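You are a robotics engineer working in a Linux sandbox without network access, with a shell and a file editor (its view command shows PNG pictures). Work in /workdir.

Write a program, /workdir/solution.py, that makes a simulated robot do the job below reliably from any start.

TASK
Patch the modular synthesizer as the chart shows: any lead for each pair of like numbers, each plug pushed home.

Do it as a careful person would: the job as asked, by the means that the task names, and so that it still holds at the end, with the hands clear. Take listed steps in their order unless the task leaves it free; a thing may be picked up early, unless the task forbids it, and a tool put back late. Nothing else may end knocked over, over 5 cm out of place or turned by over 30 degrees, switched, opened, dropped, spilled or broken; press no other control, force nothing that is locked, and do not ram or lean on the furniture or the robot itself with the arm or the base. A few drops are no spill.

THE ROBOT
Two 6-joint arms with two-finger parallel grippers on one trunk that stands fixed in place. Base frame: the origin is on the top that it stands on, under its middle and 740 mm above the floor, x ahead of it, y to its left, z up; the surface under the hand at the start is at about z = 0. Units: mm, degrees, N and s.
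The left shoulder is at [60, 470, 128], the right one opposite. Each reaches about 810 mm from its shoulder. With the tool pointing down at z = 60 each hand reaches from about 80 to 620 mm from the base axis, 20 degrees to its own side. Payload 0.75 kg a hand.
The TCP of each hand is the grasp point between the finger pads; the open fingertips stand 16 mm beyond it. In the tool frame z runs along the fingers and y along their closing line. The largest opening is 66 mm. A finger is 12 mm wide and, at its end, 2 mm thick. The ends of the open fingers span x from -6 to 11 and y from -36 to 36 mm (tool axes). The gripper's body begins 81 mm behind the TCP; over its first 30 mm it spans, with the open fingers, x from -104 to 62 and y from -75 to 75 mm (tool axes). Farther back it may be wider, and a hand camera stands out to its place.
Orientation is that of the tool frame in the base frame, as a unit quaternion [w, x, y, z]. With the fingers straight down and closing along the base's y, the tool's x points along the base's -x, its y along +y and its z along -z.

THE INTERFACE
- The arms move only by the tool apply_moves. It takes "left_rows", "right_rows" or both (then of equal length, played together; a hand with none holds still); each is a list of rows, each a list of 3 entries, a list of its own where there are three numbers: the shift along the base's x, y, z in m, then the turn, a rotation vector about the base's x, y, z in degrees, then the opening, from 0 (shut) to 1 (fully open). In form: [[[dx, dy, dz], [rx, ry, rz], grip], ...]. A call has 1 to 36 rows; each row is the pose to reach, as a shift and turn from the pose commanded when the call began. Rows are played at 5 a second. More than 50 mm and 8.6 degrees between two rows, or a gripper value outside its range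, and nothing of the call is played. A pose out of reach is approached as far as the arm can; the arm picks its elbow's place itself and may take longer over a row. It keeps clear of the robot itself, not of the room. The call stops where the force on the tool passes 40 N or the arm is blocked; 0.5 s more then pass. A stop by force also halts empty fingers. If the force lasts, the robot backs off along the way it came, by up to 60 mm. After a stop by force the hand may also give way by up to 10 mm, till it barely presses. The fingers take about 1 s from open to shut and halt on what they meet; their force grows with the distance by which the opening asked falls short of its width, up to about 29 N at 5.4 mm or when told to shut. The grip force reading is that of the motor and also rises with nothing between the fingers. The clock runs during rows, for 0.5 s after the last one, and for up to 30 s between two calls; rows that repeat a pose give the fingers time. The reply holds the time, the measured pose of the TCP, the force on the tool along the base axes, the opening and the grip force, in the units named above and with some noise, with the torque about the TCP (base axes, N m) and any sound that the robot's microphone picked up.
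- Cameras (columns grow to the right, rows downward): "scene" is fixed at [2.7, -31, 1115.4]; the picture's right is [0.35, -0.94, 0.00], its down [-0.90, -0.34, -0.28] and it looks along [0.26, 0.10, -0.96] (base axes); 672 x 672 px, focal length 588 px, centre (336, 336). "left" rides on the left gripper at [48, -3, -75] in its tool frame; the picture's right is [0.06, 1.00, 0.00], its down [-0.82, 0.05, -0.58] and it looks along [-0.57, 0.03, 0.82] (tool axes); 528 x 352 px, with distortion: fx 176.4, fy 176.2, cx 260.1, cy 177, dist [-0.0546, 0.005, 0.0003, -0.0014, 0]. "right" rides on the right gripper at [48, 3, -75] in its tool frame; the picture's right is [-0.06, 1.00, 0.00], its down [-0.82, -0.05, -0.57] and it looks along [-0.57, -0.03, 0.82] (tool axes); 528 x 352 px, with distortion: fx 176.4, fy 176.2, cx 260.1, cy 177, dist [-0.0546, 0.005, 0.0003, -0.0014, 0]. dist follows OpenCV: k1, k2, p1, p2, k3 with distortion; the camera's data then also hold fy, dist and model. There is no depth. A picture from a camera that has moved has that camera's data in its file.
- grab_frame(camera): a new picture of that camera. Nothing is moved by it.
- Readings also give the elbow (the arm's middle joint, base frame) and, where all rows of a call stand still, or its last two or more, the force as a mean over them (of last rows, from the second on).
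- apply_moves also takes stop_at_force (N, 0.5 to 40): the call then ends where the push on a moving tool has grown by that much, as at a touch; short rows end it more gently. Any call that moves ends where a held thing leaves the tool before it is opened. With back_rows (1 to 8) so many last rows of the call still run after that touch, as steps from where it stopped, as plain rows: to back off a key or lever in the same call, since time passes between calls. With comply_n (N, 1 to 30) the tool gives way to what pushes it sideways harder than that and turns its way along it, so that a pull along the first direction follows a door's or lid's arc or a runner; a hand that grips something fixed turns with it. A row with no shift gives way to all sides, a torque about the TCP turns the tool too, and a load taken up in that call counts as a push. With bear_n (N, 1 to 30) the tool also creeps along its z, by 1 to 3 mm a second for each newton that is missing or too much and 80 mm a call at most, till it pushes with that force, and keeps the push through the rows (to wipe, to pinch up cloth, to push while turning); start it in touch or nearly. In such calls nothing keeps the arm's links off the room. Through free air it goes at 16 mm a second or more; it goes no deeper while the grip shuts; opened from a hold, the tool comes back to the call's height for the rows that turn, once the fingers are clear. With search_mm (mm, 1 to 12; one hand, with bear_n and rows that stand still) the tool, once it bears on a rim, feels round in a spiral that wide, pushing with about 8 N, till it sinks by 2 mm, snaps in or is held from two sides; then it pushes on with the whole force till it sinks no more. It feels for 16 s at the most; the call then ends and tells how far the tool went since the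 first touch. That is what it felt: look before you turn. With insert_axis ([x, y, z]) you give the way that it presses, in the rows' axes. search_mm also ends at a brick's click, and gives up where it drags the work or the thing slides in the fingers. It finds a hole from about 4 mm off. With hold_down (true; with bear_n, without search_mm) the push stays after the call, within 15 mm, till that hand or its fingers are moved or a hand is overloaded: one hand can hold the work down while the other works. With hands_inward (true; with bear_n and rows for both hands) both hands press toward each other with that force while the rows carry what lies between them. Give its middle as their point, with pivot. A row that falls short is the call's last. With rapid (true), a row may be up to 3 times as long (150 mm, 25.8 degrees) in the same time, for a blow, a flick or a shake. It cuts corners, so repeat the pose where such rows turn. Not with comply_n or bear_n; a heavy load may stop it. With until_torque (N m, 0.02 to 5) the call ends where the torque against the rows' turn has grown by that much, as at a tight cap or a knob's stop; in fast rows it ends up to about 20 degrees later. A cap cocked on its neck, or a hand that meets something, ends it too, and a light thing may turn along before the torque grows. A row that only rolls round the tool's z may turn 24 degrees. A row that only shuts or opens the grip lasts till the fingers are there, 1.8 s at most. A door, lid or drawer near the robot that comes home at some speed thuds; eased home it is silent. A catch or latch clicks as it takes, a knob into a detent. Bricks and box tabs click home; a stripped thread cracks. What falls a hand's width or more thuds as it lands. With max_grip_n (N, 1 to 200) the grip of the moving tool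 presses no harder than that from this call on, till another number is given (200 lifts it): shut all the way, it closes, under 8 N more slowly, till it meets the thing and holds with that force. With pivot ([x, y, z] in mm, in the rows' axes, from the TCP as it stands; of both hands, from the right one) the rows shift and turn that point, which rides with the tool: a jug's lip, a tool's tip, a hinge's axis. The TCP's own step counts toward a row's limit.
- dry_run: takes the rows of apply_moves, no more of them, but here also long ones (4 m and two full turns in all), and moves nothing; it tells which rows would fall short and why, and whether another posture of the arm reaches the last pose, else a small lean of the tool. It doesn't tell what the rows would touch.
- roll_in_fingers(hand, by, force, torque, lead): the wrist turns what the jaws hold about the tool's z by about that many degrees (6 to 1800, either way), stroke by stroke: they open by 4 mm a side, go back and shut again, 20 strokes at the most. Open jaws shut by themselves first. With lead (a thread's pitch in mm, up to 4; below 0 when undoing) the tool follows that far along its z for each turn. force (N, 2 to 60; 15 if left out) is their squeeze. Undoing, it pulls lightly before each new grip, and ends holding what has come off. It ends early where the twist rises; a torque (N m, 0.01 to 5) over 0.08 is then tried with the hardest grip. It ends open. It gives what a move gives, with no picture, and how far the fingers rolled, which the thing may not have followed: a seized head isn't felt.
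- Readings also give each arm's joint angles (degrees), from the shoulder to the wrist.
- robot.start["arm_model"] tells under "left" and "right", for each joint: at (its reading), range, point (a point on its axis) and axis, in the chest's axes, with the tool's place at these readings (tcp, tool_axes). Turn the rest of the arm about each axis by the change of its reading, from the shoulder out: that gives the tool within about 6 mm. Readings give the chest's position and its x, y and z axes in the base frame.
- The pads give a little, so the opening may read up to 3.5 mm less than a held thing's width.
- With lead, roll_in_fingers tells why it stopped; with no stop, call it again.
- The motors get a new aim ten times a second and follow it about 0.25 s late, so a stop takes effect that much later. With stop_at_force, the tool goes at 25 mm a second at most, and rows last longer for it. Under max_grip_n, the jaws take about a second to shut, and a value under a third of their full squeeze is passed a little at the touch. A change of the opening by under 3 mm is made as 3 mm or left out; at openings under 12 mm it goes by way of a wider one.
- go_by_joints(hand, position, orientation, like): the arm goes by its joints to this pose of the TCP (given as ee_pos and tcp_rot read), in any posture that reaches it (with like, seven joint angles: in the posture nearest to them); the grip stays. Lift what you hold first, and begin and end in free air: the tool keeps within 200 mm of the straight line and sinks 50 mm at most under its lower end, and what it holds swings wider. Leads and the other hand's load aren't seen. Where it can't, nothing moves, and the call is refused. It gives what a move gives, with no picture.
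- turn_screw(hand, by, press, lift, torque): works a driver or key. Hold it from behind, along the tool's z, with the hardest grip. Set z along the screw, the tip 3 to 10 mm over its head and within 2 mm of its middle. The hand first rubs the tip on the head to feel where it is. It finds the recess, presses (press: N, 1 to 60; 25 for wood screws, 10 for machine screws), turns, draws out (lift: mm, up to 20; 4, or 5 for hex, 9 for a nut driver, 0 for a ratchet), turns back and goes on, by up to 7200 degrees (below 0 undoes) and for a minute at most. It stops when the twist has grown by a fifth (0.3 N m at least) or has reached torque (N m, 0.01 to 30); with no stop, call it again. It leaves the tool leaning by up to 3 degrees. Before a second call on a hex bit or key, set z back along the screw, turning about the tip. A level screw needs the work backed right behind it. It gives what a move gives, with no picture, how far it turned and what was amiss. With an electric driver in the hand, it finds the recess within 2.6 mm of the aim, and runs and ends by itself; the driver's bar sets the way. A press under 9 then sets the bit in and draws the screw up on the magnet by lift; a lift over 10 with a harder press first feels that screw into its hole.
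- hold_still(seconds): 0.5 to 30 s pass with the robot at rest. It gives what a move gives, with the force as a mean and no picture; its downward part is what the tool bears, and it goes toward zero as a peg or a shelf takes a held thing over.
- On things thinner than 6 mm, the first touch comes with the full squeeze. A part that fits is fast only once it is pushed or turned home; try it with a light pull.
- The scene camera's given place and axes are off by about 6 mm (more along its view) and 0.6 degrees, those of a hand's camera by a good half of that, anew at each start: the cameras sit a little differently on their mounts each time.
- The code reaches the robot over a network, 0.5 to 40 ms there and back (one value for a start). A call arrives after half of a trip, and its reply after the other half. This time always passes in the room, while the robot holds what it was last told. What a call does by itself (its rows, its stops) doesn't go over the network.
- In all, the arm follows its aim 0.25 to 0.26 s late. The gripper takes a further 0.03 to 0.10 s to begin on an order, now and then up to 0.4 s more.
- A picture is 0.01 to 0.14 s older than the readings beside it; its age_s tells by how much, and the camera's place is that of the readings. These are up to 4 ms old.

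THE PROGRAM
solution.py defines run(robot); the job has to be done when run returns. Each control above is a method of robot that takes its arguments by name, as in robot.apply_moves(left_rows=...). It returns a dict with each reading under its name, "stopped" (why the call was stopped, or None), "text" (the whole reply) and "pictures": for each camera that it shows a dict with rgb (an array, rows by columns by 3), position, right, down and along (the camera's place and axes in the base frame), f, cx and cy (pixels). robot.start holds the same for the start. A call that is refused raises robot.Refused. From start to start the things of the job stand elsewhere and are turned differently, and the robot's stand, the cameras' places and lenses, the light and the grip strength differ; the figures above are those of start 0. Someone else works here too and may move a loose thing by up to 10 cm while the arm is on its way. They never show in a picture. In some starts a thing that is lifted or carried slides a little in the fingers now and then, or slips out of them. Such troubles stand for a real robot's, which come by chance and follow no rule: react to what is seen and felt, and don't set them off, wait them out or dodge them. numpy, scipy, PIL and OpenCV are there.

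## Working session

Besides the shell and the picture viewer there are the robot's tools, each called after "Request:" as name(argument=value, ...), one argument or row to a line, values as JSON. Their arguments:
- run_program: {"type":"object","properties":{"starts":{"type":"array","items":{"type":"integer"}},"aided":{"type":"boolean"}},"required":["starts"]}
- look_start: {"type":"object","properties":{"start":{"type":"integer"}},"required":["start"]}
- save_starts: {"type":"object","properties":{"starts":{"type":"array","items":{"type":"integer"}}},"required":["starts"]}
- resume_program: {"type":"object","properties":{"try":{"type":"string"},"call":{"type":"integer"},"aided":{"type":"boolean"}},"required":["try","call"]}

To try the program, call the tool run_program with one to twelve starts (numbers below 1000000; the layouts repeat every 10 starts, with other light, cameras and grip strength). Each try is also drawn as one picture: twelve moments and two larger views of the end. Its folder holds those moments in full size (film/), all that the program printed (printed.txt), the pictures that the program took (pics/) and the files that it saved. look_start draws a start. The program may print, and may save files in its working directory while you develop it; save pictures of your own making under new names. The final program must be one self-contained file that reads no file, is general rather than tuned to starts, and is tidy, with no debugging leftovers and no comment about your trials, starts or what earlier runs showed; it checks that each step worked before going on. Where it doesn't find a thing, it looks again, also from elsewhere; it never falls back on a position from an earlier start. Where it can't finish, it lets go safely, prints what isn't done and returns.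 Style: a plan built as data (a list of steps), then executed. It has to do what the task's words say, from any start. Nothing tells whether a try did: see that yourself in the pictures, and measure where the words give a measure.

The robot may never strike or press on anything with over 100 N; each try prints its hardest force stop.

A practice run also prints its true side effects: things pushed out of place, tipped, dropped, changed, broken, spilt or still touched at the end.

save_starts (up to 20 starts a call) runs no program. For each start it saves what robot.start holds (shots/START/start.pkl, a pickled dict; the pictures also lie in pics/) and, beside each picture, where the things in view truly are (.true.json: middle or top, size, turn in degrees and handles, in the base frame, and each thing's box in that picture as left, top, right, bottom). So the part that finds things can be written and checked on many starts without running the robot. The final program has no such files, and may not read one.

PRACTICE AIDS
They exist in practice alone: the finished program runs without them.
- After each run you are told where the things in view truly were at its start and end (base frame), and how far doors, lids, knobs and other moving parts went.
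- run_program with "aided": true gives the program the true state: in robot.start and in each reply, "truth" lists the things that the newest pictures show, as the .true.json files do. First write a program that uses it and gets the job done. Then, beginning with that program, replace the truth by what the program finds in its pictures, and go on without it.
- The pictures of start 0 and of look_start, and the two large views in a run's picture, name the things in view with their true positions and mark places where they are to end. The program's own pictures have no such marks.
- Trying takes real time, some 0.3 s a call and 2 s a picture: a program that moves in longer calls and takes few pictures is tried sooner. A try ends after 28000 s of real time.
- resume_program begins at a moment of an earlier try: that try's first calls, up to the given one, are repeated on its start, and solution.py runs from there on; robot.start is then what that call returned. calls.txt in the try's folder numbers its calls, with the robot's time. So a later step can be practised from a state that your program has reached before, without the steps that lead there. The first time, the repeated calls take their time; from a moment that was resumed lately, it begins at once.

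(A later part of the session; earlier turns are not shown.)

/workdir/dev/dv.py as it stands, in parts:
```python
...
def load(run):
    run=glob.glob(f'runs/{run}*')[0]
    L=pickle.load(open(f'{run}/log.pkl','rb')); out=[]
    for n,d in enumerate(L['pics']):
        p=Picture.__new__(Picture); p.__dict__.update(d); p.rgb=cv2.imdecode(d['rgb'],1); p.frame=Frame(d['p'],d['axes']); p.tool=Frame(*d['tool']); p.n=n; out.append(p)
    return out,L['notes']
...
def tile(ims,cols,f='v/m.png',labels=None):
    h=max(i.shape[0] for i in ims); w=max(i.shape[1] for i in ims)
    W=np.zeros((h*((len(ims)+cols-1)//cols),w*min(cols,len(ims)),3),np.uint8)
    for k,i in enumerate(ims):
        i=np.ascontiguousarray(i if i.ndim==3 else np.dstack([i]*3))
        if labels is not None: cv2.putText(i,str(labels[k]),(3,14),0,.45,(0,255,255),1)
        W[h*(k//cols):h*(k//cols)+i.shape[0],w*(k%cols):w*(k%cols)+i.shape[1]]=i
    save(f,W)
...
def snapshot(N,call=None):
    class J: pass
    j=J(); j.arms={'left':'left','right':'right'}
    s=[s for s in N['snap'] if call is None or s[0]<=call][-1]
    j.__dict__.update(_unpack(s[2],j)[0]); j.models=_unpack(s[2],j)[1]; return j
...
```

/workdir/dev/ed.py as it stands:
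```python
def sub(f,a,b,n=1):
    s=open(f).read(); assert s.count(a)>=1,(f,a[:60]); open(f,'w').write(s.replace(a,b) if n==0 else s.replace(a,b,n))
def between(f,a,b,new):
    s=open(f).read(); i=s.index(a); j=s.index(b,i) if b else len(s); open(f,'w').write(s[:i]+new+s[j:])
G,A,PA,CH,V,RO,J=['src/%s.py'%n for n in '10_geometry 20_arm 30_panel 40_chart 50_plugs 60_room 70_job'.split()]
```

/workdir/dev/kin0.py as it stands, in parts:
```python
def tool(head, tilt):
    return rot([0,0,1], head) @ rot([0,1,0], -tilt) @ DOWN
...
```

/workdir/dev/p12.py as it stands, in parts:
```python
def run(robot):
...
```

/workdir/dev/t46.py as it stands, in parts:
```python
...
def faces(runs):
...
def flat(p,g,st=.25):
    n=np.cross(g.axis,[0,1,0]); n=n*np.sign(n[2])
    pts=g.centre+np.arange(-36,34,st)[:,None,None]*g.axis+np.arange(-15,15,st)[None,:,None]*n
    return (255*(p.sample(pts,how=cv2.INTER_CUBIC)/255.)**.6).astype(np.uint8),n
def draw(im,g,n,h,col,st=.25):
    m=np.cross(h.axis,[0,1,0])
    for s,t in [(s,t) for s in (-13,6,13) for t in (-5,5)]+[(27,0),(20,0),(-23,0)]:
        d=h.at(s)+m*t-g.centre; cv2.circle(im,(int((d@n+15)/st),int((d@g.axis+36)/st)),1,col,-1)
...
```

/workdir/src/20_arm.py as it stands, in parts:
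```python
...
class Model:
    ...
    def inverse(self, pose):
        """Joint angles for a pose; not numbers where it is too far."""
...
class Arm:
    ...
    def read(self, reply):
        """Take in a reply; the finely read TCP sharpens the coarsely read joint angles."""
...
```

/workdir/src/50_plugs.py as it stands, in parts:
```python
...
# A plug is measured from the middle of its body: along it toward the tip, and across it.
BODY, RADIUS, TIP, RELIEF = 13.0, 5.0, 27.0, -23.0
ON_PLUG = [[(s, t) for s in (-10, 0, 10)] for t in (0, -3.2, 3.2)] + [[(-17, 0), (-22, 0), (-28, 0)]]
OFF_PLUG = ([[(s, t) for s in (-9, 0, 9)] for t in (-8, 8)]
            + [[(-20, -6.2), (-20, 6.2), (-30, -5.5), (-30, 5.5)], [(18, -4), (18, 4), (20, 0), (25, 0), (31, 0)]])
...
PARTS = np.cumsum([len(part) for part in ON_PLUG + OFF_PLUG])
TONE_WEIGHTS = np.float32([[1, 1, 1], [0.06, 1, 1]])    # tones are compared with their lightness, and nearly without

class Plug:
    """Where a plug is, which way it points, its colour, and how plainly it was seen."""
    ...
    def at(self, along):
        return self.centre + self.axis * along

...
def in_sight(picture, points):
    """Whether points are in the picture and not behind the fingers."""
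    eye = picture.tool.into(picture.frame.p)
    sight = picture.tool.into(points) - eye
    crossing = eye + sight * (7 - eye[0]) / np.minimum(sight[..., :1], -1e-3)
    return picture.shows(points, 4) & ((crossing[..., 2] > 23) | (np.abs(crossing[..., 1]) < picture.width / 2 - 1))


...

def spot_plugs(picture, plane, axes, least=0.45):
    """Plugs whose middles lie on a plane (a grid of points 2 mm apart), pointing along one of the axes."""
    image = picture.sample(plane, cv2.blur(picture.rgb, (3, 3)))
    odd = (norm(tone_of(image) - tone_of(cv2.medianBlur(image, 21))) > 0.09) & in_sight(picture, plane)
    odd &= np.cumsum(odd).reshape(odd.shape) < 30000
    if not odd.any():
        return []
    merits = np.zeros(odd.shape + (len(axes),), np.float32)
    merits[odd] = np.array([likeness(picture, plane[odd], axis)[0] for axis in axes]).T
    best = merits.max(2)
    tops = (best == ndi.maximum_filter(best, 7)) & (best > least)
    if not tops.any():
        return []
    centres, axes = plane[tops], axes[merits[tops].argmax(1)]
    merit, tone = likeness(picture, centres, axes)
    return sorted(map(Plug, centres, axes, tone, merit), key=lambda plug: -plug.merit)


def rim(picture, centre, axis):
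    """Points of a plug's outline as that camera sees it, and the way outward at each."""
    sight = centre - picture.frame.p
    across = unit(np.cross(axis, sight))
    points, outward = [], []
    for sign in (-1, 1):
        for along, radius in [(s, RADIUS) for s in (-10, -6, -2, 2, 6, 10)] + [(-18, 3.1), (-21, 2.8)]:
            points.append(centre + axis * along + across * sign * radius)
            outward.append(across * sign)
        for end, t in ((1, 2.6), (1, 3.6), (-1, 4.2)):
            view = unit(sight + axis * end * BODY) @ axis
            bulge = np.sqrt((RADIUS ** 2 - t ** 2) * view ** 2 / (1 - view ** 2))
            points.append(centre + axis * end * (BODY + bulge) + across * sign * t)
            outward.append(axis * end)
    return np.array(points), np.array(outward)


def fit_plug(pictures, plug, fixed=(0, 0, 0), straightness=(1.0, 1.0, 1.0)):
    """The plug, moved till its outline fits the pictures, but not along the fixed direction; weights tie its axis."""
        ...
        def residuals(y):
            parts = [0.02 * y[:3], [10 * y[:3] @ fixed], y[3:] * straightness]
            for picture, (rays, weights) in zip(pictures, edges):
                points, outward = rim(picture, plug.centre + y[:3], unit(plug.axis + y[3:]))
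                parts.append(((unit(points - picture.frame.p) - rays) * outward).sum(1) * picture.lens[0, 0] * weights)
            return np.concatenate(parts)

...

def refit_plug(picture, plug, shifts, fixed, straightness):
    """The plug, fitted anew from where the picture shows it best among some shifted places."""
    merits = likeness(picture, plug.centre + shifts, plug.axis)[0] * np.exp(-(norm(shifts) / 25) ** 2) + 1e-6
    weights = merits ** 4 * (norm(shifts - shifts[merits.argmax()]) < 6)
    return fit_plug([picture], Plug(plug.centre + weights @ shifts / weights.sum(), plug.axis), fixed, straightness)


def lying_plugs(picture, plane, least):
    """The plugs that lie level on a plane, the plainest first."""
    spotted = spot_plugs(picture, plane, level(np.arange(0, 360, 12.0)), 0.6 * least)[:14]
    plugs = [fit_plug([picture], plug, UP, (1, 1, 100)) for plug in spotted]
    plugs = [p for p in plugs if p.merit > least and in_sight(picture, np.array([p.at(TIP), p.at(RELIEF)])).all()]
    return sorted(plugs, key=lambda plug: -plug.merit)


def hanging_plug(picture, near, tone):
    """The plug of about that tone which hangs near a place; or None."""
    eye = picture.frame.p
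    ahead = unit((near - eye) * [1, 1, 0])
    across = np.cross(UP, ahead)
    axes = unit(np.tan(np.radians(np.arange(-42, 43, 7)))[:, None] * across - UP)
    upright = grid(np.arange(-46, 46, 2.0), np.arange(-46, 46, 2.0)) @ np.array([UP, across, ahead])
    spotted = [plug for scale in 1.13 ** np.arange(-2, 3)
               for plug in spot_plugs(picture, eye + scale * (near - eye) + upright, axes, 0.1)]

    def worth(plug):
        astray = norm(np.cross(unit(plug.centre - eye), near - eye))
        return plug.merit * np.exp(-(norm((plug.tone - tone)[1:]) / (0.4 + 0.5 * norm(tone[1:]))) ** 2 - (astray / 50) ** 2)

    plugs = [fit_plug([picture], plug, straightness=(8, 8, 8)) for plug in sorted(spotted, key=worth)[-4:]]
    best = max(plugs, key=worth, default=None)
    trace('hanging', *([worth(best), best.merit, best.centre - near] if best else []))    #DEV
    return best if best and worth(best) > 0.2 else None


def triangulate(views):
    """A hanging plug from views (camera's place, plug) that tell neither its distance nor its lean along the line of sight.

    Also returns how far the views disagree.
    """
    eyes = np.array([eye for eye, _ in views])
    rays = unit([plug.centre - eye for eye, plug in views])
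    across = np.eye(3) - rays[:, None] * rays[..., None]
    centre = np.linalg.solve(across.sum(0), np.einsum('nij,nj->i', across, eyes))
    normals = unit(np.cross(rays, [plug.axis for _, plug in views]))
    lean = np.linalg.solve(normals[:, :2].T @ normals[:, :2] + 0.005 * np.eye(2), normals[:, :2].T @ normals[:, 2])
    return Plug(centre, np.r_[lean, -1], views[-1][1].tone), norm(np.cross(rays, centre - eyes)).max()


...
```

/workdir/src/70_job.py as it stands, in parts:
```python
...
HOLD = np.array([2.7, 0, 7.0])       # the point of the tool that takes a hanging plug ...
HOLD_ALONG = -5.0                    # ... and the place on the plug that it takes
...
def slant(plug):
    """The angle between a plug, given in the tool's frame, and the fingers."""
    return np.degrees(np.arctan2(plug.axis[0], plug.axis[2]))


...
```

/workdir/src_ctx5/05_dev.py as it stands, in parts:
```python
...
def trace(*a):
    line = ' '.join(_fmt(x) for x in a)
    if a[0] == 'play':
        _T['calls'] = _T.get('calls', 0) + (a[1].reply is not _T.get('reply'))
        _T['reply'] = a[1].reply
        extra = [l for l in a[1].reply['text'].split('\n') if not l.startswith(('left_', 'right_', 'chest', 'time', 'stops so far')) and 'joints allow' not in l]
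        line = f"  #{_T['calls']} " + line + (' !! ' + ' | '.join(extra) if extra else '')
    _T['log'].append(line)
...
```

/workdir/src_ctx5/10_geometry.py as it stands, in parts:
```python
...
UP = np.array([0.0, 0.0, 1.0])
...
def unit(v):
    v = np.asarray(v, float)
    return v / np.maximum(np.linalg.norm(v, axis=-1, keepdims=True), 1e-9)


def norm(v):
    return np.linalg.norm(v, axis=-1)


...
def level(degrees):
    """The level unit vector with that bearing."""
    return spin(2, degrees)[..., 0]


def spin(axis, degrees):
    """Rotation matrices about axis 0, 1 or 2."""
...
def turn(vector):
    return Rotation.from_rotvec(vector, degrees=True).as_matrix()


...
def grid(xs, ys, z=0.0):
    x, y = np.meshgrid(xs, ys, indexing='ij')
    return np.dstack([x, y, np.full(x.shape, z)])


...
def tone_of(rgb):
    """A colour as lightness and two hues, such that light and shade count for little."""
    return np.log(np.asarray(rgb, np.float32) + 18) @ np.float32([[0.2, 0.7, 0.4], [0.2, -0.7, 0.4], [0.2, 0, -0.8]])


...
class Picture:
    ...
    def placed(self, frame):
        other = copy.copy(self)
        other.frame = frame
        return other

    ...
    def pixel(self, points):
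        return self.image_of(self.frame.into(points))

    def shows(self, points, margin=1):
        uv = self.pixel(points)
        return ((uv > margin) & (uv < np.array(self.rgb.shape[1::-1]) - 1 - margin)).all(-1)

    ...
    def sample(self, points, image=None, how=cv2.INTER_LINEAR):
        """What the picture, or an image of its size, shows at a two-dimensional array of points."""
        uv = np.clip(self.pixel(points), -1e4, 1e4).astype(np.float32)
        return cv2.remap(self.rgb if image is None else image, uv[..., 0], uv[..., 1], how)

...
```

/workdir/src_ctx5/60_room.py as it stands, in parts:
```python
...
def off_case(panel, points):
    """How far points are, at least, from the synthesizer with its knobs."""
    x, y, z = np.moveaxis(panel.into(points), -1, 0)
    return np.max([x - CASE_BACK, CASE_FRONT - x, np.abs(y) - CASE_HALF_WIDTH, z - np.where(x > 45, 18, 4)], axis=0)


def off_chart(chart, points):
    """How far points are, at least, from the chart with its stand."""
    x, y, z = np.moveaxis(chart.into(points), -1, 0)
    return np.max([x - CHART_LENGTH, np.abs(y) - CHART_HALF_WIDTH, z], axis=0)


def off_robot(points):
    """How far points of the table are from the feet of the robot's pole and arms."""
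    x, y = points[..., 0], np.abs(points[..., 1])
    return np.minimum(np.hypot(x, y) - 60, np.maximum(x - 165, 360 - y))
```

View /workdir/v/m.png

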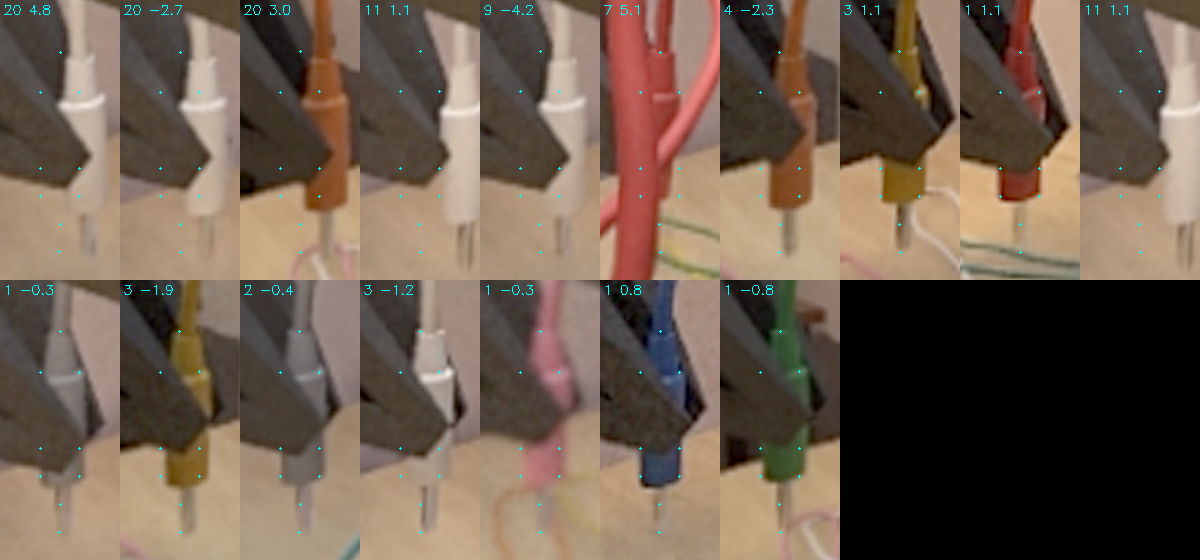

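```bash
cd /workdir && python3 - <<'E'
exec(open('dev/ed.py').read())
sub(V,'def triangulate(','''def plug_from_aside(picture, plug):
    """A held plug, as the other hand sees it beside the finger that hides its middle; all in the holder's frame."""
    out, lean, along = np.meshgrid(np.arange(-14, 14.1, 0.5), np.arange(-24, 25, 2.0), np.arange(-4, 4.1), indexing='ij')
    axes = spin(1, lean.ravel()) @ plug.axis
    centres = plug.centre + np.outer(out, np.cross(plug.axis, [0, 1, 0])) + along.reshape(-1, 1) * axes
    across = unit(np.cross(axes, centres - picture.frame.p))
    own = np.exp(-(norm((picture.tones - plug.tone) * [0.7, 1, 1]) / (0.3 + 0.3 * norm(plug.tone[1:]))) ** 2)
    image = np.dstack([picture.tones, own]).astype(np.float32)

    def seen(pattern):
        return picture.sample(centres[:, None] + axes[:, None] * pattern[:, :1] + across[:, None] * pattern[:, 1:], image)

    inside, outside = seen(OUTLINE[:, :2] - OUTLINE[:, 2:]), seen(OUTLINE[:, :2] + OUTLINE[:, 2:])
    edge = np.tanh(norm((inside - outside)[..., :3]) / 0.3)
    coloured = np.sqrt(np.clip(inside[..., 3] - 0.6 * outside[..., 3], 0, 1))
    merits = (edge * np.where(OUTLINE[:, 0] > BODY, 0.6, coloured)).mean(1) - (lean.ravel() / 100) ** 2
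    weights = np.exp((merits - merits.max()) / 0.01)
    weights /= weights.sum()
    axis = weights @ axes
    return Plug(weights @ centres - (weights @ along.ravel()) * axis, axis, plug.tone, merits.max())


def triangulate(''')
sub(V,'TONE_WEIGHTS =','''OUTLINE = np.array([(s, side * t, ds, side * dt) for side in (-1, 1) for s, t, ds, dt in    # with the way outward
                    [(s, RADIUS, 0, 1.3) for s in (-11, -7, -3, 1, 5, 7, 9, 11)] + [(BODY, 3.5, 1.5, 0)]
                    + [(s, 1.7, 0, 1.3) for s in (17, 21, 25)] + [(s, 5 + s / 10, 0, 1.3) for s in (-16, -18, -20, -22)]])
TONE_WEIGHTS =''')
E
cat > dev/t47.py <<'E'
import sys; sys.path.insert(0,'dev')
from t46 import *
F=faces(sorted(glob.glob('runs/040*'))); R=[]
t0=time.time()
for r,p,g,pk in F:
    h=plug_from_aside(p,g); n=np.cross(g.axis,[0,1,0])
    R.append((h.merit,(h.at(TIP)-g.at(TIP))@n,slant(h)-slant(g),-pk[-1][3][0] if pk and pk[-1][3][2]<-3.5 else np.nan,p.side=='left',h))
print((time.time()-t0)/len(F))
A=np.array([r[:5] for r in R],float)
print('merit',np.percentile(A[:,0],[0,2,5,10,50,100])); print('lean',np.percentile(A[:,2],[0,5,25,50,75,95,100]))
for r in sorted({f[0] for f in F}):
    for s in (0,1):
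        k=np.array([f[0]==r for f in F])&(A[:,4]==s)&np.isfinite(A[:,3]); d=A[k,1]-A[k,3]
        print(r,s,'seen-felt',d.mean().round(1),d.std().round(1),'felt',A[k,3].mean().round(1),A[k,3].std().round(1),'lean',A[k,2].mean().round(1),A[k,2].std().round(1))
o=list(np.argsort(A[:,0])[:8])+list(np.argsort(-abs(A[:,2]))[:8])+list(np.argsort(-abs(A[:,1]))[:4]); ims=[]
for i in o:
    im,n=flat(F[i][1],F[i][2]); draw(im,F[i][2],n,R[i][5],(0,255,255)); ims.append(im)
tile(ims,10,labels=[f'{A[i,0]:.2f} {A[i,2]:.0f}' for i in o])
E
python3 dev/t47.py
```

```text
0.07856942989208081
merit [0.23 0.26 0.3  0.31 0.49 0.6 ]
lean [-9.03 -3.91 -0.69  0.32  1.31  3.92  6.12]
333347 0 seen-felt 0.5 1.0 felt -0.7 2.0 lean 0.9 2.9
333347 1 seen-felt 0.7 0.3 felt -0.3 1.1 lean 1.2 1.5
871238 0 seen-felt -0.9 3.6 felt 0.4 1.1 lean -0.1 2.3
871238 1 seen-felt 0.9 1.5 felt -0.5 1.5 lean 0.2 2.3
rt5142 0 seen-felt 0.6 0.9 felt -0.8 1.1 lean 0.7 1.1
rt5142 1 seen-felt 0.1 0.9 felt -0.5 1.4 lean 0.6 1.9
rt7044 0 seen-felt 1.2 1.0 felt -0.9 1.8 lean -1.0 3.3
rt7044 1 seen-felt 0.4 0.9 felt -0.4 1.2 lean 0.0 1.6
t12345 0 seen-felt 1.4 0.4 felt -0.5 1.1 lean -1.6 0.5
t12345 1 seen-felt 0.2 0.2 felt -0.9 0.2 lean 1.0 0.7
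t90046 0 seen-felt 0.4 0.7 felt -1.1 1.3 lean -0.1 0.7
t90046 1 seen-felt 0.3 0.4 felt -0.9 1.0 lean 1.5 1.6
```

View /workdir/v/m.png

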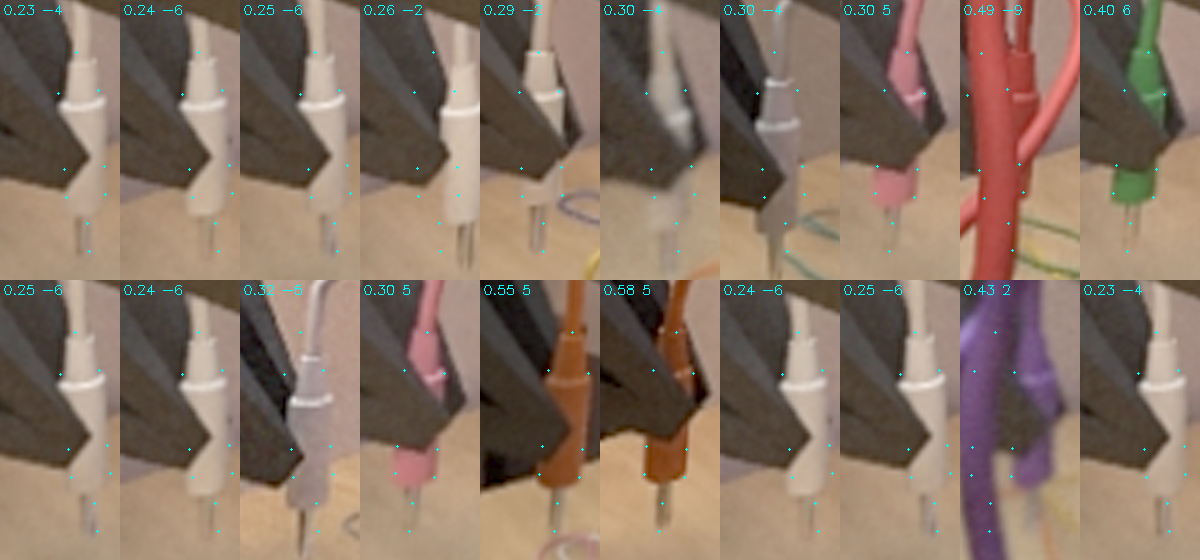

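```bash
cd /workdir && cat > dev/t48.py <<'E'
import sys; sys.path.insert(0,'dev')
from dv import *
def holds(runs):
    out=[]
    for r in runs:
        P,N=load(os.path.basename(r))
        for n,c0,a0,c,a,t in N['hold']:
            p=P[n]; q=p.placed(p.tool.inverse()@p.frame); q.run=r[-6:]
            out.append((q,Plug(c0,a0,t),Plug(c,a,t)))
    return out
def own(p,g,hs,st=.25):
    n=np.array([0,-1,0.]); pts=g.centre+np.arange(-34,36,st)[:,None,None]*g.axis+np.arange(-12,12,st)[None,:,None]*n
    im=(255*(p.sample(pts,how=cv2.INTER_CUBIC)/255.)**.6).astype(np.uint8)
    for h,col in zip(hs,[(0,255,255),(255,0,0)]):
        for s,t in [(s,t) for s in (-13,13) for t in (-5,5)]+[(27,0)]:
            d=h.at(s)+n*t-g.centre; cv2.circle(im,(int((d@n+12)/st),int((d@g.axis+34)/st)),1,col,-1)
    return im
if __name__=='__main__':
    H=holds(sorted(glob.glob('runs/040*'))); d=np.array([(b.centre-a.centre)@a.axis for p,a,b in H]); print(len(H),np.percentile(d,[0,2,10,50,90,98,100]))
    o=np.argsort(-abs(d))[:12]
    tile([own(H[i][0],H[i][1],[H[i][2]]) for i in o],12,labels=d[o].round(1))
E
python3 dev/t48.py
```

```text
216 [-9.13 -5.84 -1.64 -0.06  0.67  6.99 10.  ]
```

View /workdir/v/m.png

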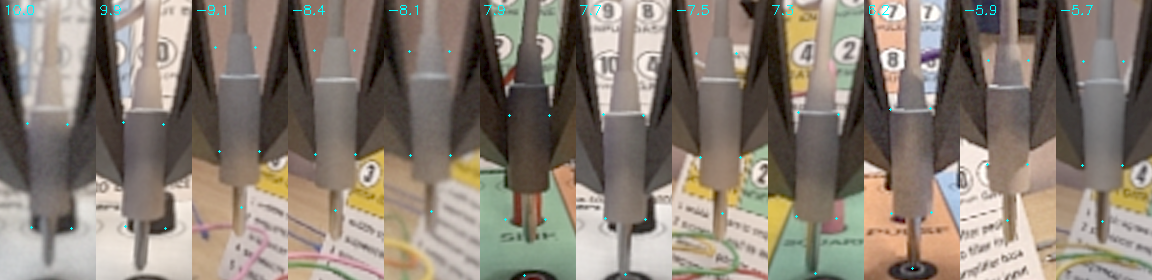

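```bash
cd /workdir && python3 - <<'E'
exec(open('dev/ed.py').read())
between(V,'def plug_from_aside(','def triangulate(','''def match_held(picture, plug, reach, pivot, lean):
    """A held plug, where the picture's edges best follow its outline; all in the holder's frame.

    It is sought within reach along and across itself, and turned by up to lean degrees about the pivot.
    """
    along, out, angle = (v.reshape(-1, 1) for v in np.meshgrid(*[np.arange(-r, r + 0.1, step) for r, step
                                                                 in zip((*reach, lean), (0.5, 0.5, 2))]))
    axes = turn(angle * pivot) @ plug.axis
    centres = plug.centre + along * axes + out * np.cross(plug.axis, pivot)
    across = unit(np.cross(axes, centres - picture.frame.p))
    points, outward = np.split(np.concatenate(OUTLINE), 2, axis=1)

    def contrast(way):
        one, other = (picture.sample(centres[:, None] + axes[:, None] * p[:, :1] + across[:, None] * p[:, 1:], picture.tones)
                      for p in (points - way, points + way))
        return norm(one - other)

    steep, even = contrast(outward), contrast(outward[:, ::-1])
    edges = steep ** 2 / (steep ** 2 + 12 * even ** 2 + 0.05 ** 2)
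    parts = np.split(edges, np.cumsum([len(part) for part in OUTLINE[:-1]]), axis=1)
    merits = np.mean([np.sqrt(part.mean(1)) for part in parts], axis=0) - ((along / 50) ** 2 + (out / 50) ** 2 + (angle / 90) ** 2)[:, 0]
    weights = np.exp((merits - merits.max()) / 0.01)
    return Plug(weights @ centres / weights.sum(), weights @ axes, plug.tone, merits.max())


''')
between(V,'OUTLINE =','TONE_WEIGHTS =','''# The parts of its outline, as points with the way across the edge: body, pin, sleeve and both ends of the body.
OUTLINE = [[(s, side * t, *way) for s, t in part] for side in (-1, 1) for part, way in (
    ([(s, RADIUS) for s in (-11, -7, 0, 5, 7, 9, 11)], (0, 1)), ([(s, 1.8) for s in (16, 19, 22, 24)], (0, 1)),
    ([(s, 5 + s / 10) for s in (-15.5, -18, -21)], (0, 1)), ([(BODY, 3), (BODY, 3.8)], (1, 0)),
    ([(0.5 - BODY, 1), (0.5 - BODY, 3.5)], (1, 0)))]
''')
sub('dev/t47.py','plug_from_aside(p,g)','match_held(p,g,(10,14),np.array([0,1,0]),20)')
E
cat > dev/t49.py <<'E'
import sys; sys.path.insert(0,'dev')
from t48 import *
H=holds(sorted(glob.glob('runs/040*')+glob.glob('runs/037*'))); rng=np.random.default_rng(0); R=[]; t0=time.time()
for p,a,b in H:
    if p.who=='plug_in' and not p.run.startswith('tart3'): a=Plug(a.centre+a.axis*((HOLD-a.at(HOLD_ALONG))@a.axis),a.axis)
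    g=Plug(a.centre+a.axis*rng.uniform(-7,7),a.axis*[1,0,1])
    h=match_held(p,g,(12,1.5),np.cross(g.axis,[0,1,0]),4); R.append((h.merit,(h.centre-a.centre)@a.axis,(h.centre-b.centre)@a.axis,(h.at(TIP)-b.at(TIP))[1],a,h))
A=np.array([r[:4] for r in R]); print((time.time()-t0)/len(H),len(H)); print(np.percentile(A,[0,1,5,25,50,75,95,99,100],axis=0).T)
o=list(np.argsort(A[:,0])[:4])+list(np.argsort(-abs(A[:,1]))[:5])+list(np.argsort(-abs(A[:,3]))[:3])
tile([own(H[i][0],R[i][4],[R[i][5],H[i][2]]) for i in o],12,labels=[f'{A[i,0]:.2f} {A[i,1]:.0f}' for i in o],f='v/n.png')
E
python3 dev/t49.py; python3 dev/t47.py; python3 -c "
import cv2,numpy as np
a,b=cv2.imread('v/m.png'),cv2.imread('v/n.png'); cv2.imwrite('v/m.png',np.vstack([np.pad(b,((0,0),(0,a.shape[1]-b.shape[1]),(0,0))),a]))"
```

```text
Traceback (most recent call last):
  File "/workdir/dev/t49.py", line 3, in <module>
    H=holds(sorted(glob.glob('runs/040*')+glob.glob('runs/037*'))); rng=np.random.default_rng(0); R=[]; t0=time.time()
  File "/workdir/dev/t48.py", line 7, in holds
    for n,c0,a0,c,a,t in N['hold']:
                         ~^^^^^^^^
KeyError: 'hold'
Traceback (most recent call last):
  File "/workdir/dev/t47.py", line 6, in <module>
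    h=match_held(p,g,(10,14),np.array([0,1,0]),20); n=np.cross(g.axis,[0,1,0])
  File "src/50_plugs.py", line 172, in match_held
    steep, even = contrast(outward), contrast(outward[:, ::-1])
                  ~~~~~~~~^^^^^^^^^
  File "src/50_plugs.py", line 168, in contrast
    one, other = (picture.sample(centres[:, None] + axes[:, None] * p[:, :1] + across[:, None] * p[:, 1:], picture.tones)
    ^^^^^^^^^^
  File "src/50_plugs.py", line 168, in <genexpr>
    one, other = (picture.sample(centres[:, None] + axes[:, None] * p[:, :1] + across[:, None] * p[:, 1:], picture.tones)
                  ~~~~~~~~~~~~~~^^^^^^^^^^^^^^^^^^^^^^^^^^^^^^^^^^^^^^^^^^^^^^^^^^^^^^^^^^^^^^^^^^^^^^^^^^^^^^^^^^^^^^^^^
  File "src/10_geometry.py", line 173, in sample
    return cv2.remap(self.rgb if image is None else image, uv[..., 0], uv[..., 1], how)
           ~~~~~~~~~^^^^^^^^^^^^^^^^^^^^^^^^^^^^^^^^^^^^^^^^^^^^^^^^^^^^^^^^^^^^^^^^^^^
cv2.error: OpenCV(4.12.0) /io/opencv/modules/imgproc/src/imgwarp.cpp:1713: error: (-215:Assertion failed) dst.cols < SHRT_MAX && dst.rows < SHRT_MAX && src.cols < SHRT_MAX && src.rows < SHRT_MAX in function 'remap'

Traceback (most recent call last):
  File "<string>", line 3, in <module>
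    a,b=cv2.imread('v/m.png'),cv2.imread('v/n.png'); cv2.imwrite('v/m.png',np.vstack([np.pad(b,((0,0),(0,a.shape[1]-b.shape[1]),(0,0))),a]))
                                                                                      ~~~~~~^^^^^^^^^^^^^^^^^^^^^^^^^^^^^^^^^^^^^^^^^^^
ValueError: index can't contain negative values
```

View /workdir/v/m.png

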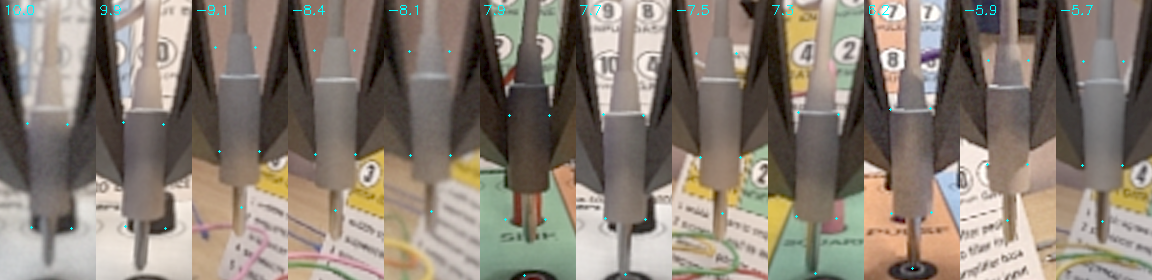

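```bash
cd /workdir && sed -i "s/in N\['hold'\]/in N.get('hold',[])/" dev/t48.py && sed -i 's/(10,14),np.array(\[0,1,0\]),20/(6,13),np.array([0,1,0]),20/' dev/t47.py && sed -i 's/^for p,a,b in H:/H=[h for h in H if 40<slant(h[1])<62]\nfor p,a,b in H:/' dev/t49.py && cat > dev/stack.py <<'E'
import cv2,numpy as np
I=[cv2.imread('v/n.png'),cv2.imread('v/m.png')]; w=max(i.shape[1] for i in I); cv2.imwrite('v/m.png',np.vstack([np.pad(b,((0,0),(0,w-b.shape[1]),(0,0))) for b in I]))
E
python3 dev/t49.py && python3 dev/t47.py && python3 dev/stack.py
```

```text
0.022260053933923083 427
[[ 0.59  0.62  0.65  0.68  0.71  0.74  0.77  0.79  0.8 ]
 [-5.08 -2.86 -2.13 -0.48  0.47  1.05  1.72  2.97  7.76]
 [-7.51 -0.36  0.09  0.53  0.84  1.2   1.94  7.07  7.71]
 [-2.83 -1.96 -1.22 -0.33  0.04  0.38  1.08  1.81  3.01]]
0.3265062990011992
merit [0.48 0.51 0.53 0.54 0.61 0.71]
lean [-3.71 -2.1  -0.24  0.38  1.78  3.21  5.27]
333347 0 seen-felt 0.6 0.8 felt -0.7 2.0 lean 0.4 1.9
333347 1 seen-felt 0.5 0.5 felt -0.3 1.1 lean 1.4 1.3
871238 0 seen-felt -0.2 1.6 felt 0.4 1.1 lean 0.2 1.9
871238 1 seen-felt 0.4 0.7 felt -0.5 1.5 lean 0.7 1.6
rt5142 0 seen-felt 1.1 1.0 felt -0.8 1.1 lean -0.4 0.8
rt5142 1 seen-felt -0.3 0.5 felt -0.5 1.4 lean 1.1 1.1
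rt7044 0 seen-felt 0.8 0.7 felt -0.9 1.8 lean 0.8 0.8
rt7044 1 seen-felt -0.2 0.5 felt -0.4 1.2 lean 0.5 1.6
t12345 0 seen-felt 1.6 0.3 felt -0.5 1.1 lean -1.7 0.7
t12345 1 seen-felt 0.3 0.7 felt -0.9 0.2 lean 0.5 0.5
t90046 0 seen-felt 0.5 0.9 felt -1.1 1.3 lean -0.1 1.4
t90046 1 seen-felt -0.2 0.9 felt -0.9 1.0 lean 1.9 1.0
```

View /workdir/v/m.png

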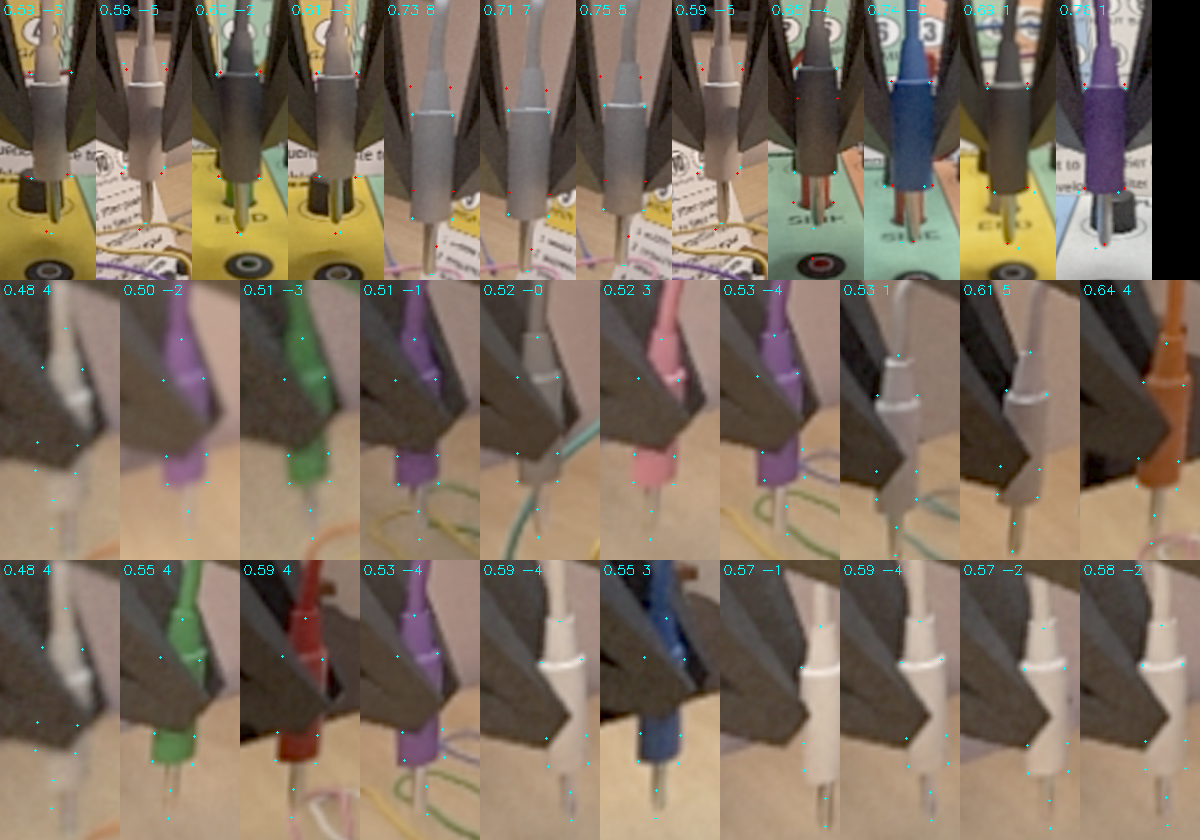

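```bash
cd /workdir && sed -i 's/(0.5 - BODY, 1), (0.5 - BODY, 3.5)/(1 - BODY, 1), (1 - BODY, 3.5)/; s/\[10 \* y\[:3\] @ fixed\]/10 * np.atleast_2d(fixed) @ y[:3]/' src/50_plugs.py && cat > dev/t50.py <<'E'
import sys; sys.path.insert(0,'dev')
from t48 import *
H=holds(sorted(glob.glob('runs/040*')+glob.glob('runs/037*'))); R=[]
H=[h for h in H if 40<slant(h[1])<62]
for p,a,b in H:
    g=Plug(a.centre*[1,0,1],a.axis*[1,0,1]); n=np.cross(g.axis,[0,1,0])
    h=match_held(p,g,(12,1.5),n,0); f=fit_plug([p],h,[n,g.axis],(100,1,100)); f2=fit_plug([p],h,[n,g.axis],(100,25,100)); f3=fit_plug([p],h,[n,g.axis],(100,100,100))
    R.append([x.at(TIP)[1] for x in (b,h,f,f2,f3)]+[(h.centre-b.centre)@g.axis])
A=np.array(R); key=np.array([p.run+p.side for p,a,b in H])
print('along',np.percentile(A[:,5],[5,25,50,75,95])); M=[]
for k in set(key): M.append(np.median(A[key==k],0)); A[key==k]-=M[-1]
M=np.array(M); print('medians',M.std(0),(M-M[:,2:3]).std(0))
for w in ('plug_in',None):
    k=np.array([(p.who=='plug_in')==bool(w) for p,a,b in H]); print(w,np.percentile(abs(A[k,:5]),[50,90,99],axis=0))
E
python3 dev/t50.py
```

```text
along [-0.15  0.22  0.44  0.82  1.64]
medians [0.26 0.34 0.24 0.22 0.17 0.19] [0.05 0.23 0.   0.03 0.12 0.21]
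plug_in [[0.13 0.25 0.11 0.09 0.05]
 [0.41 0.69 0.37 0.27 0.15]
 [0.84 0.94 0.74 0.61 0.35]]
None [[0.12 0.15 0.13 0.1  0.04]
 [0.34 0.4  0.37 0.26 0.13]
 [0.96 0.65 0.97 0.53 0.33]]
```

```bash
cd /workdir && cat > dev/t51.py <<'E'
import sys,re; sys.path.insert(0,'dev')
from t46 import *
out=[]
for r in sorted(glob.glob('runs/040*')):
    L=open(r+'/trace.txt').read().split('\n')
    for _,p,g,pk in faces([r]):
        side='left' if p.side=='right' else 'right'
        i=next(i for i,l in enumerate(L) if f' pic {p.n} ' in l)
        j=max(j for j in range(i) if L[j].startswith('shut') and f'play {side}' in L[j-1])
        st=eval(re.search(r'at (\[.*?\])',L[j-1]).group(1))
        h=match_held(p,g,(6,13),np.array([0,1,0]),20); n=np.cross(g.axis,[0,1,0])
        out.append((st[4],st[5],(h.at(-5)-g.at(-5))@n,(h.at(-5)-HOLD)@n,slant(h)-slant(g),slant(h)))
A=np.array(out); T=A[A[:,0]<0]; B=A[A[:,0]>0]
print('table out',np.percentile(T[:,3],[0,10,50,90,100]),'slant',np.percentile(T[:,5],[0,10,50,90,100]))
print(' '.join(f'{t:.0f}/{b:.0f}:{o:.0f}' for t,b,o,*_ in B[np.argsort(B[:,0])]))
E
python3 dev/t51.py
```

```text
table out [4.1  4.66 5.12 6.38 8.14] slant [50.43 51.94 53.08 54.31 58.47]
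20/22:2 33/22:1 34/-22:1 36/22:-1 42/-22:-1 47/2:1 48/-3:1 50/-0:3 50/1:-0 50/-2:-1 51/2:2 51/1:3 51/-2:0 51/-2:-1 51/2:1 51/-1:-0 51/-1:-0 51/2:2 51/-2:-1 51/1:1 51/2:1 51/-1:-0 51/1:2 52/2:-0 52/1:2 52/-1:11 52/2:1 52/-2:6 52/-1:-0 52/-1:0 52/-2:6 52/-2:6 52/1:1 52/2:-0 52/-1:0 52/2:1 52/-3:0 52/-1:0 53/-1:1 53/2:0 53/2:3 53/-2:0 53/-2:1 53/-2:1 53/2:2 53/-3:1 53/-3:-1 53/-2:-0 54/1:5 54/1:6 54/-2:0 54/-1:2 54/2:1 54/-1:2 54/3:1 55/3:0 55/3:0 56/2:2 65/-12:0
```

```bash
cd /workdir && python3 - <<'E'
exec(open('dev/ed.py').read())
# ---- vision
between(V,'def spot_plugs(','def rim(','''def cord_likeness(picture, centres, axes):
    """How much the picture looks like a piece of cord with bare table on both sides, and the tone that it would have."""
    across = unit(np.cross(axes, centres - picture.frame.p))
    pattern = grid([0, -10, -6, 6, 10], [-9, -3, 3, 9]).reshape(-1, 3)
    points = centres[:, None] + axes[..., None, :] * pattern[:, 1:2] + across[:, None] * pattern[:, :1]
    cord, table = np.split(picture.sample(points, picture.tones), [4], axis=1)
    standing_out, unrest = (norm((part - table.mean(1, keepdims=True)) * [0.15, 1, 1]) for part in (cord, table))
    merit = np.tanh((standing_out.min(1) - 1.5 * unrest.max(1)).clip(0) / 0.25)
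    return merit * picture.shows(points).all(1), cord.mean(1)


def spot(picture, plane, axes, least, judge=likeness):
    """Plugs or pieces of cord with their middles on a plane (a grid of points 2 mm apart), along one of the axes."""
    image = picture.sample(plane, cv2.blur(picture.rgb, (3, 3)))
    odd = (norm(tone_of(image) - tone_of(cv2.medianBlur(image, 21))) > 0.09) & in_sight(picture, plane)
    odd &= np.cumsum(odd).reshape(odd.shape) < 30000
    if not odd.any():
        return []
    merits = np.zeros(odd.shape + (len(axes),), np.float32)
    merits[odd] = np.array([judge(picture, plane[odd], axis)[0] for axis in axes]).T
    best = merits.max(2)
    tops = (best == ndi.maximum_filter(best, 7)) & (best > least)
    if not tops.any():
        return []
    centres, axes = plane[tops], axes[merits[tops].argmax(1)]
    merit, tone = judge(picture, centres, axes)
    return sorted(map(Plug, centres, axes, tone, merit), key=lambda plug: -plug.merit)


''')
between(V,'def refit_plug(','def match_held(','''def lying_plugs(picture, plane, least):
    """The plugs that lie level on a plane."""
    spotted = spot(picture, plane, level(np.arange(0, 360, 12.0)), 0.6 * least)[:14]
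    plugs = [fit_plug([picture], plug, UP, (1, 1, 100)) for plug in spotted]
    return [p for p in plugs if p.merit > least and in_sight(picture, np.array([p.at(TIP), p.at(RELIEF)])).all()]


def lying_cords(picture, plane, least):
    """The pieces of cord that lie free on a plane."""
    return spot(picture, plane - (RADIUS - CORD_RADIUS) * UP, level(np.arange(0, 180, 10.0)), least, cord_likeness)


def hanging_plug(picture, near, tone, reach):
    """The plug of about that tone which hangs within reach of a place; or None."""
    eye = picture.frame.p
    ahead = unit((near - eye) * [1, 1, 0])
    across = np.cross(UP, ahead)
    axes = unit(np.tan(np.radians(np.arange(-56, 57, 7)))[:, None] * across - UP)
    upright = grid(np.arange(-reach, reach, 2.0), np.arange(-reach, reach, 2.0)) @ np.array([UP, across, ahead])
    spotted = [plug for scale in 1.13 ** np.arange(-2, 3)
               for plug in spot(picture, eye + scale * (near - eye) + upright, axes, 0.1)]

    def worth(plug):
        astray = norm(np.cross(unit(plug.centre - eye), near - eye)) / (1.2 * reach)
        unlike = norm((plug.tone - tone)[1:]) / (0.4 + 0.5 * norm(tone[1:]))
        return plug.merit * np.exp(-unlike ** 2 - astray ** 2)

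    plugs = [fit_plug([picture], plug, straightness=(8, 8, 8)) for plug in sorted(spotted, key=worth)[-4:]]
    best = max(plugs, key=worth, default=None)
    trace('hanging', *([worth(best), best.merit, best.centre - near] if best else []))    #DEV
    return best if best and worth(best) > 0.2 else None


''')
sub(V,"BODY, RADIUS, TIP, RELIEF = 13.0, 5.0, 27.0, -23.0\n","BODY, RADIUS, TIP, RELIEF = 13.0, 5.0, 27.0, -23.0\nCORD_RADIUS = 2.0\n")
E
cat > dev/t52.py <<'E'
import sys; sys.path.insert(0,'dev')
from dv import *
ims=[]
for r,ids in (('040_start871238',[272,270,120]),('040_start7044',[265,267,25]),('037_start30',[240,236])):
    P,N=load(r); J=snapshot(N)
    for n in ids:
        p=P[n]; plane=grid(np.arange(-60,200,2.),np.arange(-200,200,2.),J.panel.p[2]-47)+p.frame.p*[1,1,0]
        im=p.rgb.copy()
        for c in lying_cords(p,plane,.3):
            sight=np.linspace(c.centre,p.frame.p,40)
            if min(off_case(J.panel,sight).min(),off_chart(J.chart,sight).min())>2 and off_robot(c.centre)>0:
                cv2.circle(im,tuple(p.pixel(c.centre).round().astype(int).tolist()),3,(0,0,0) if c.merit>.5 else (255,0,0))
        ims.append(im[::-1,::-1][20:300,110:420])
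tile(ims,4)
E
python3 dev/t52.py
```

```text
(no output)
```

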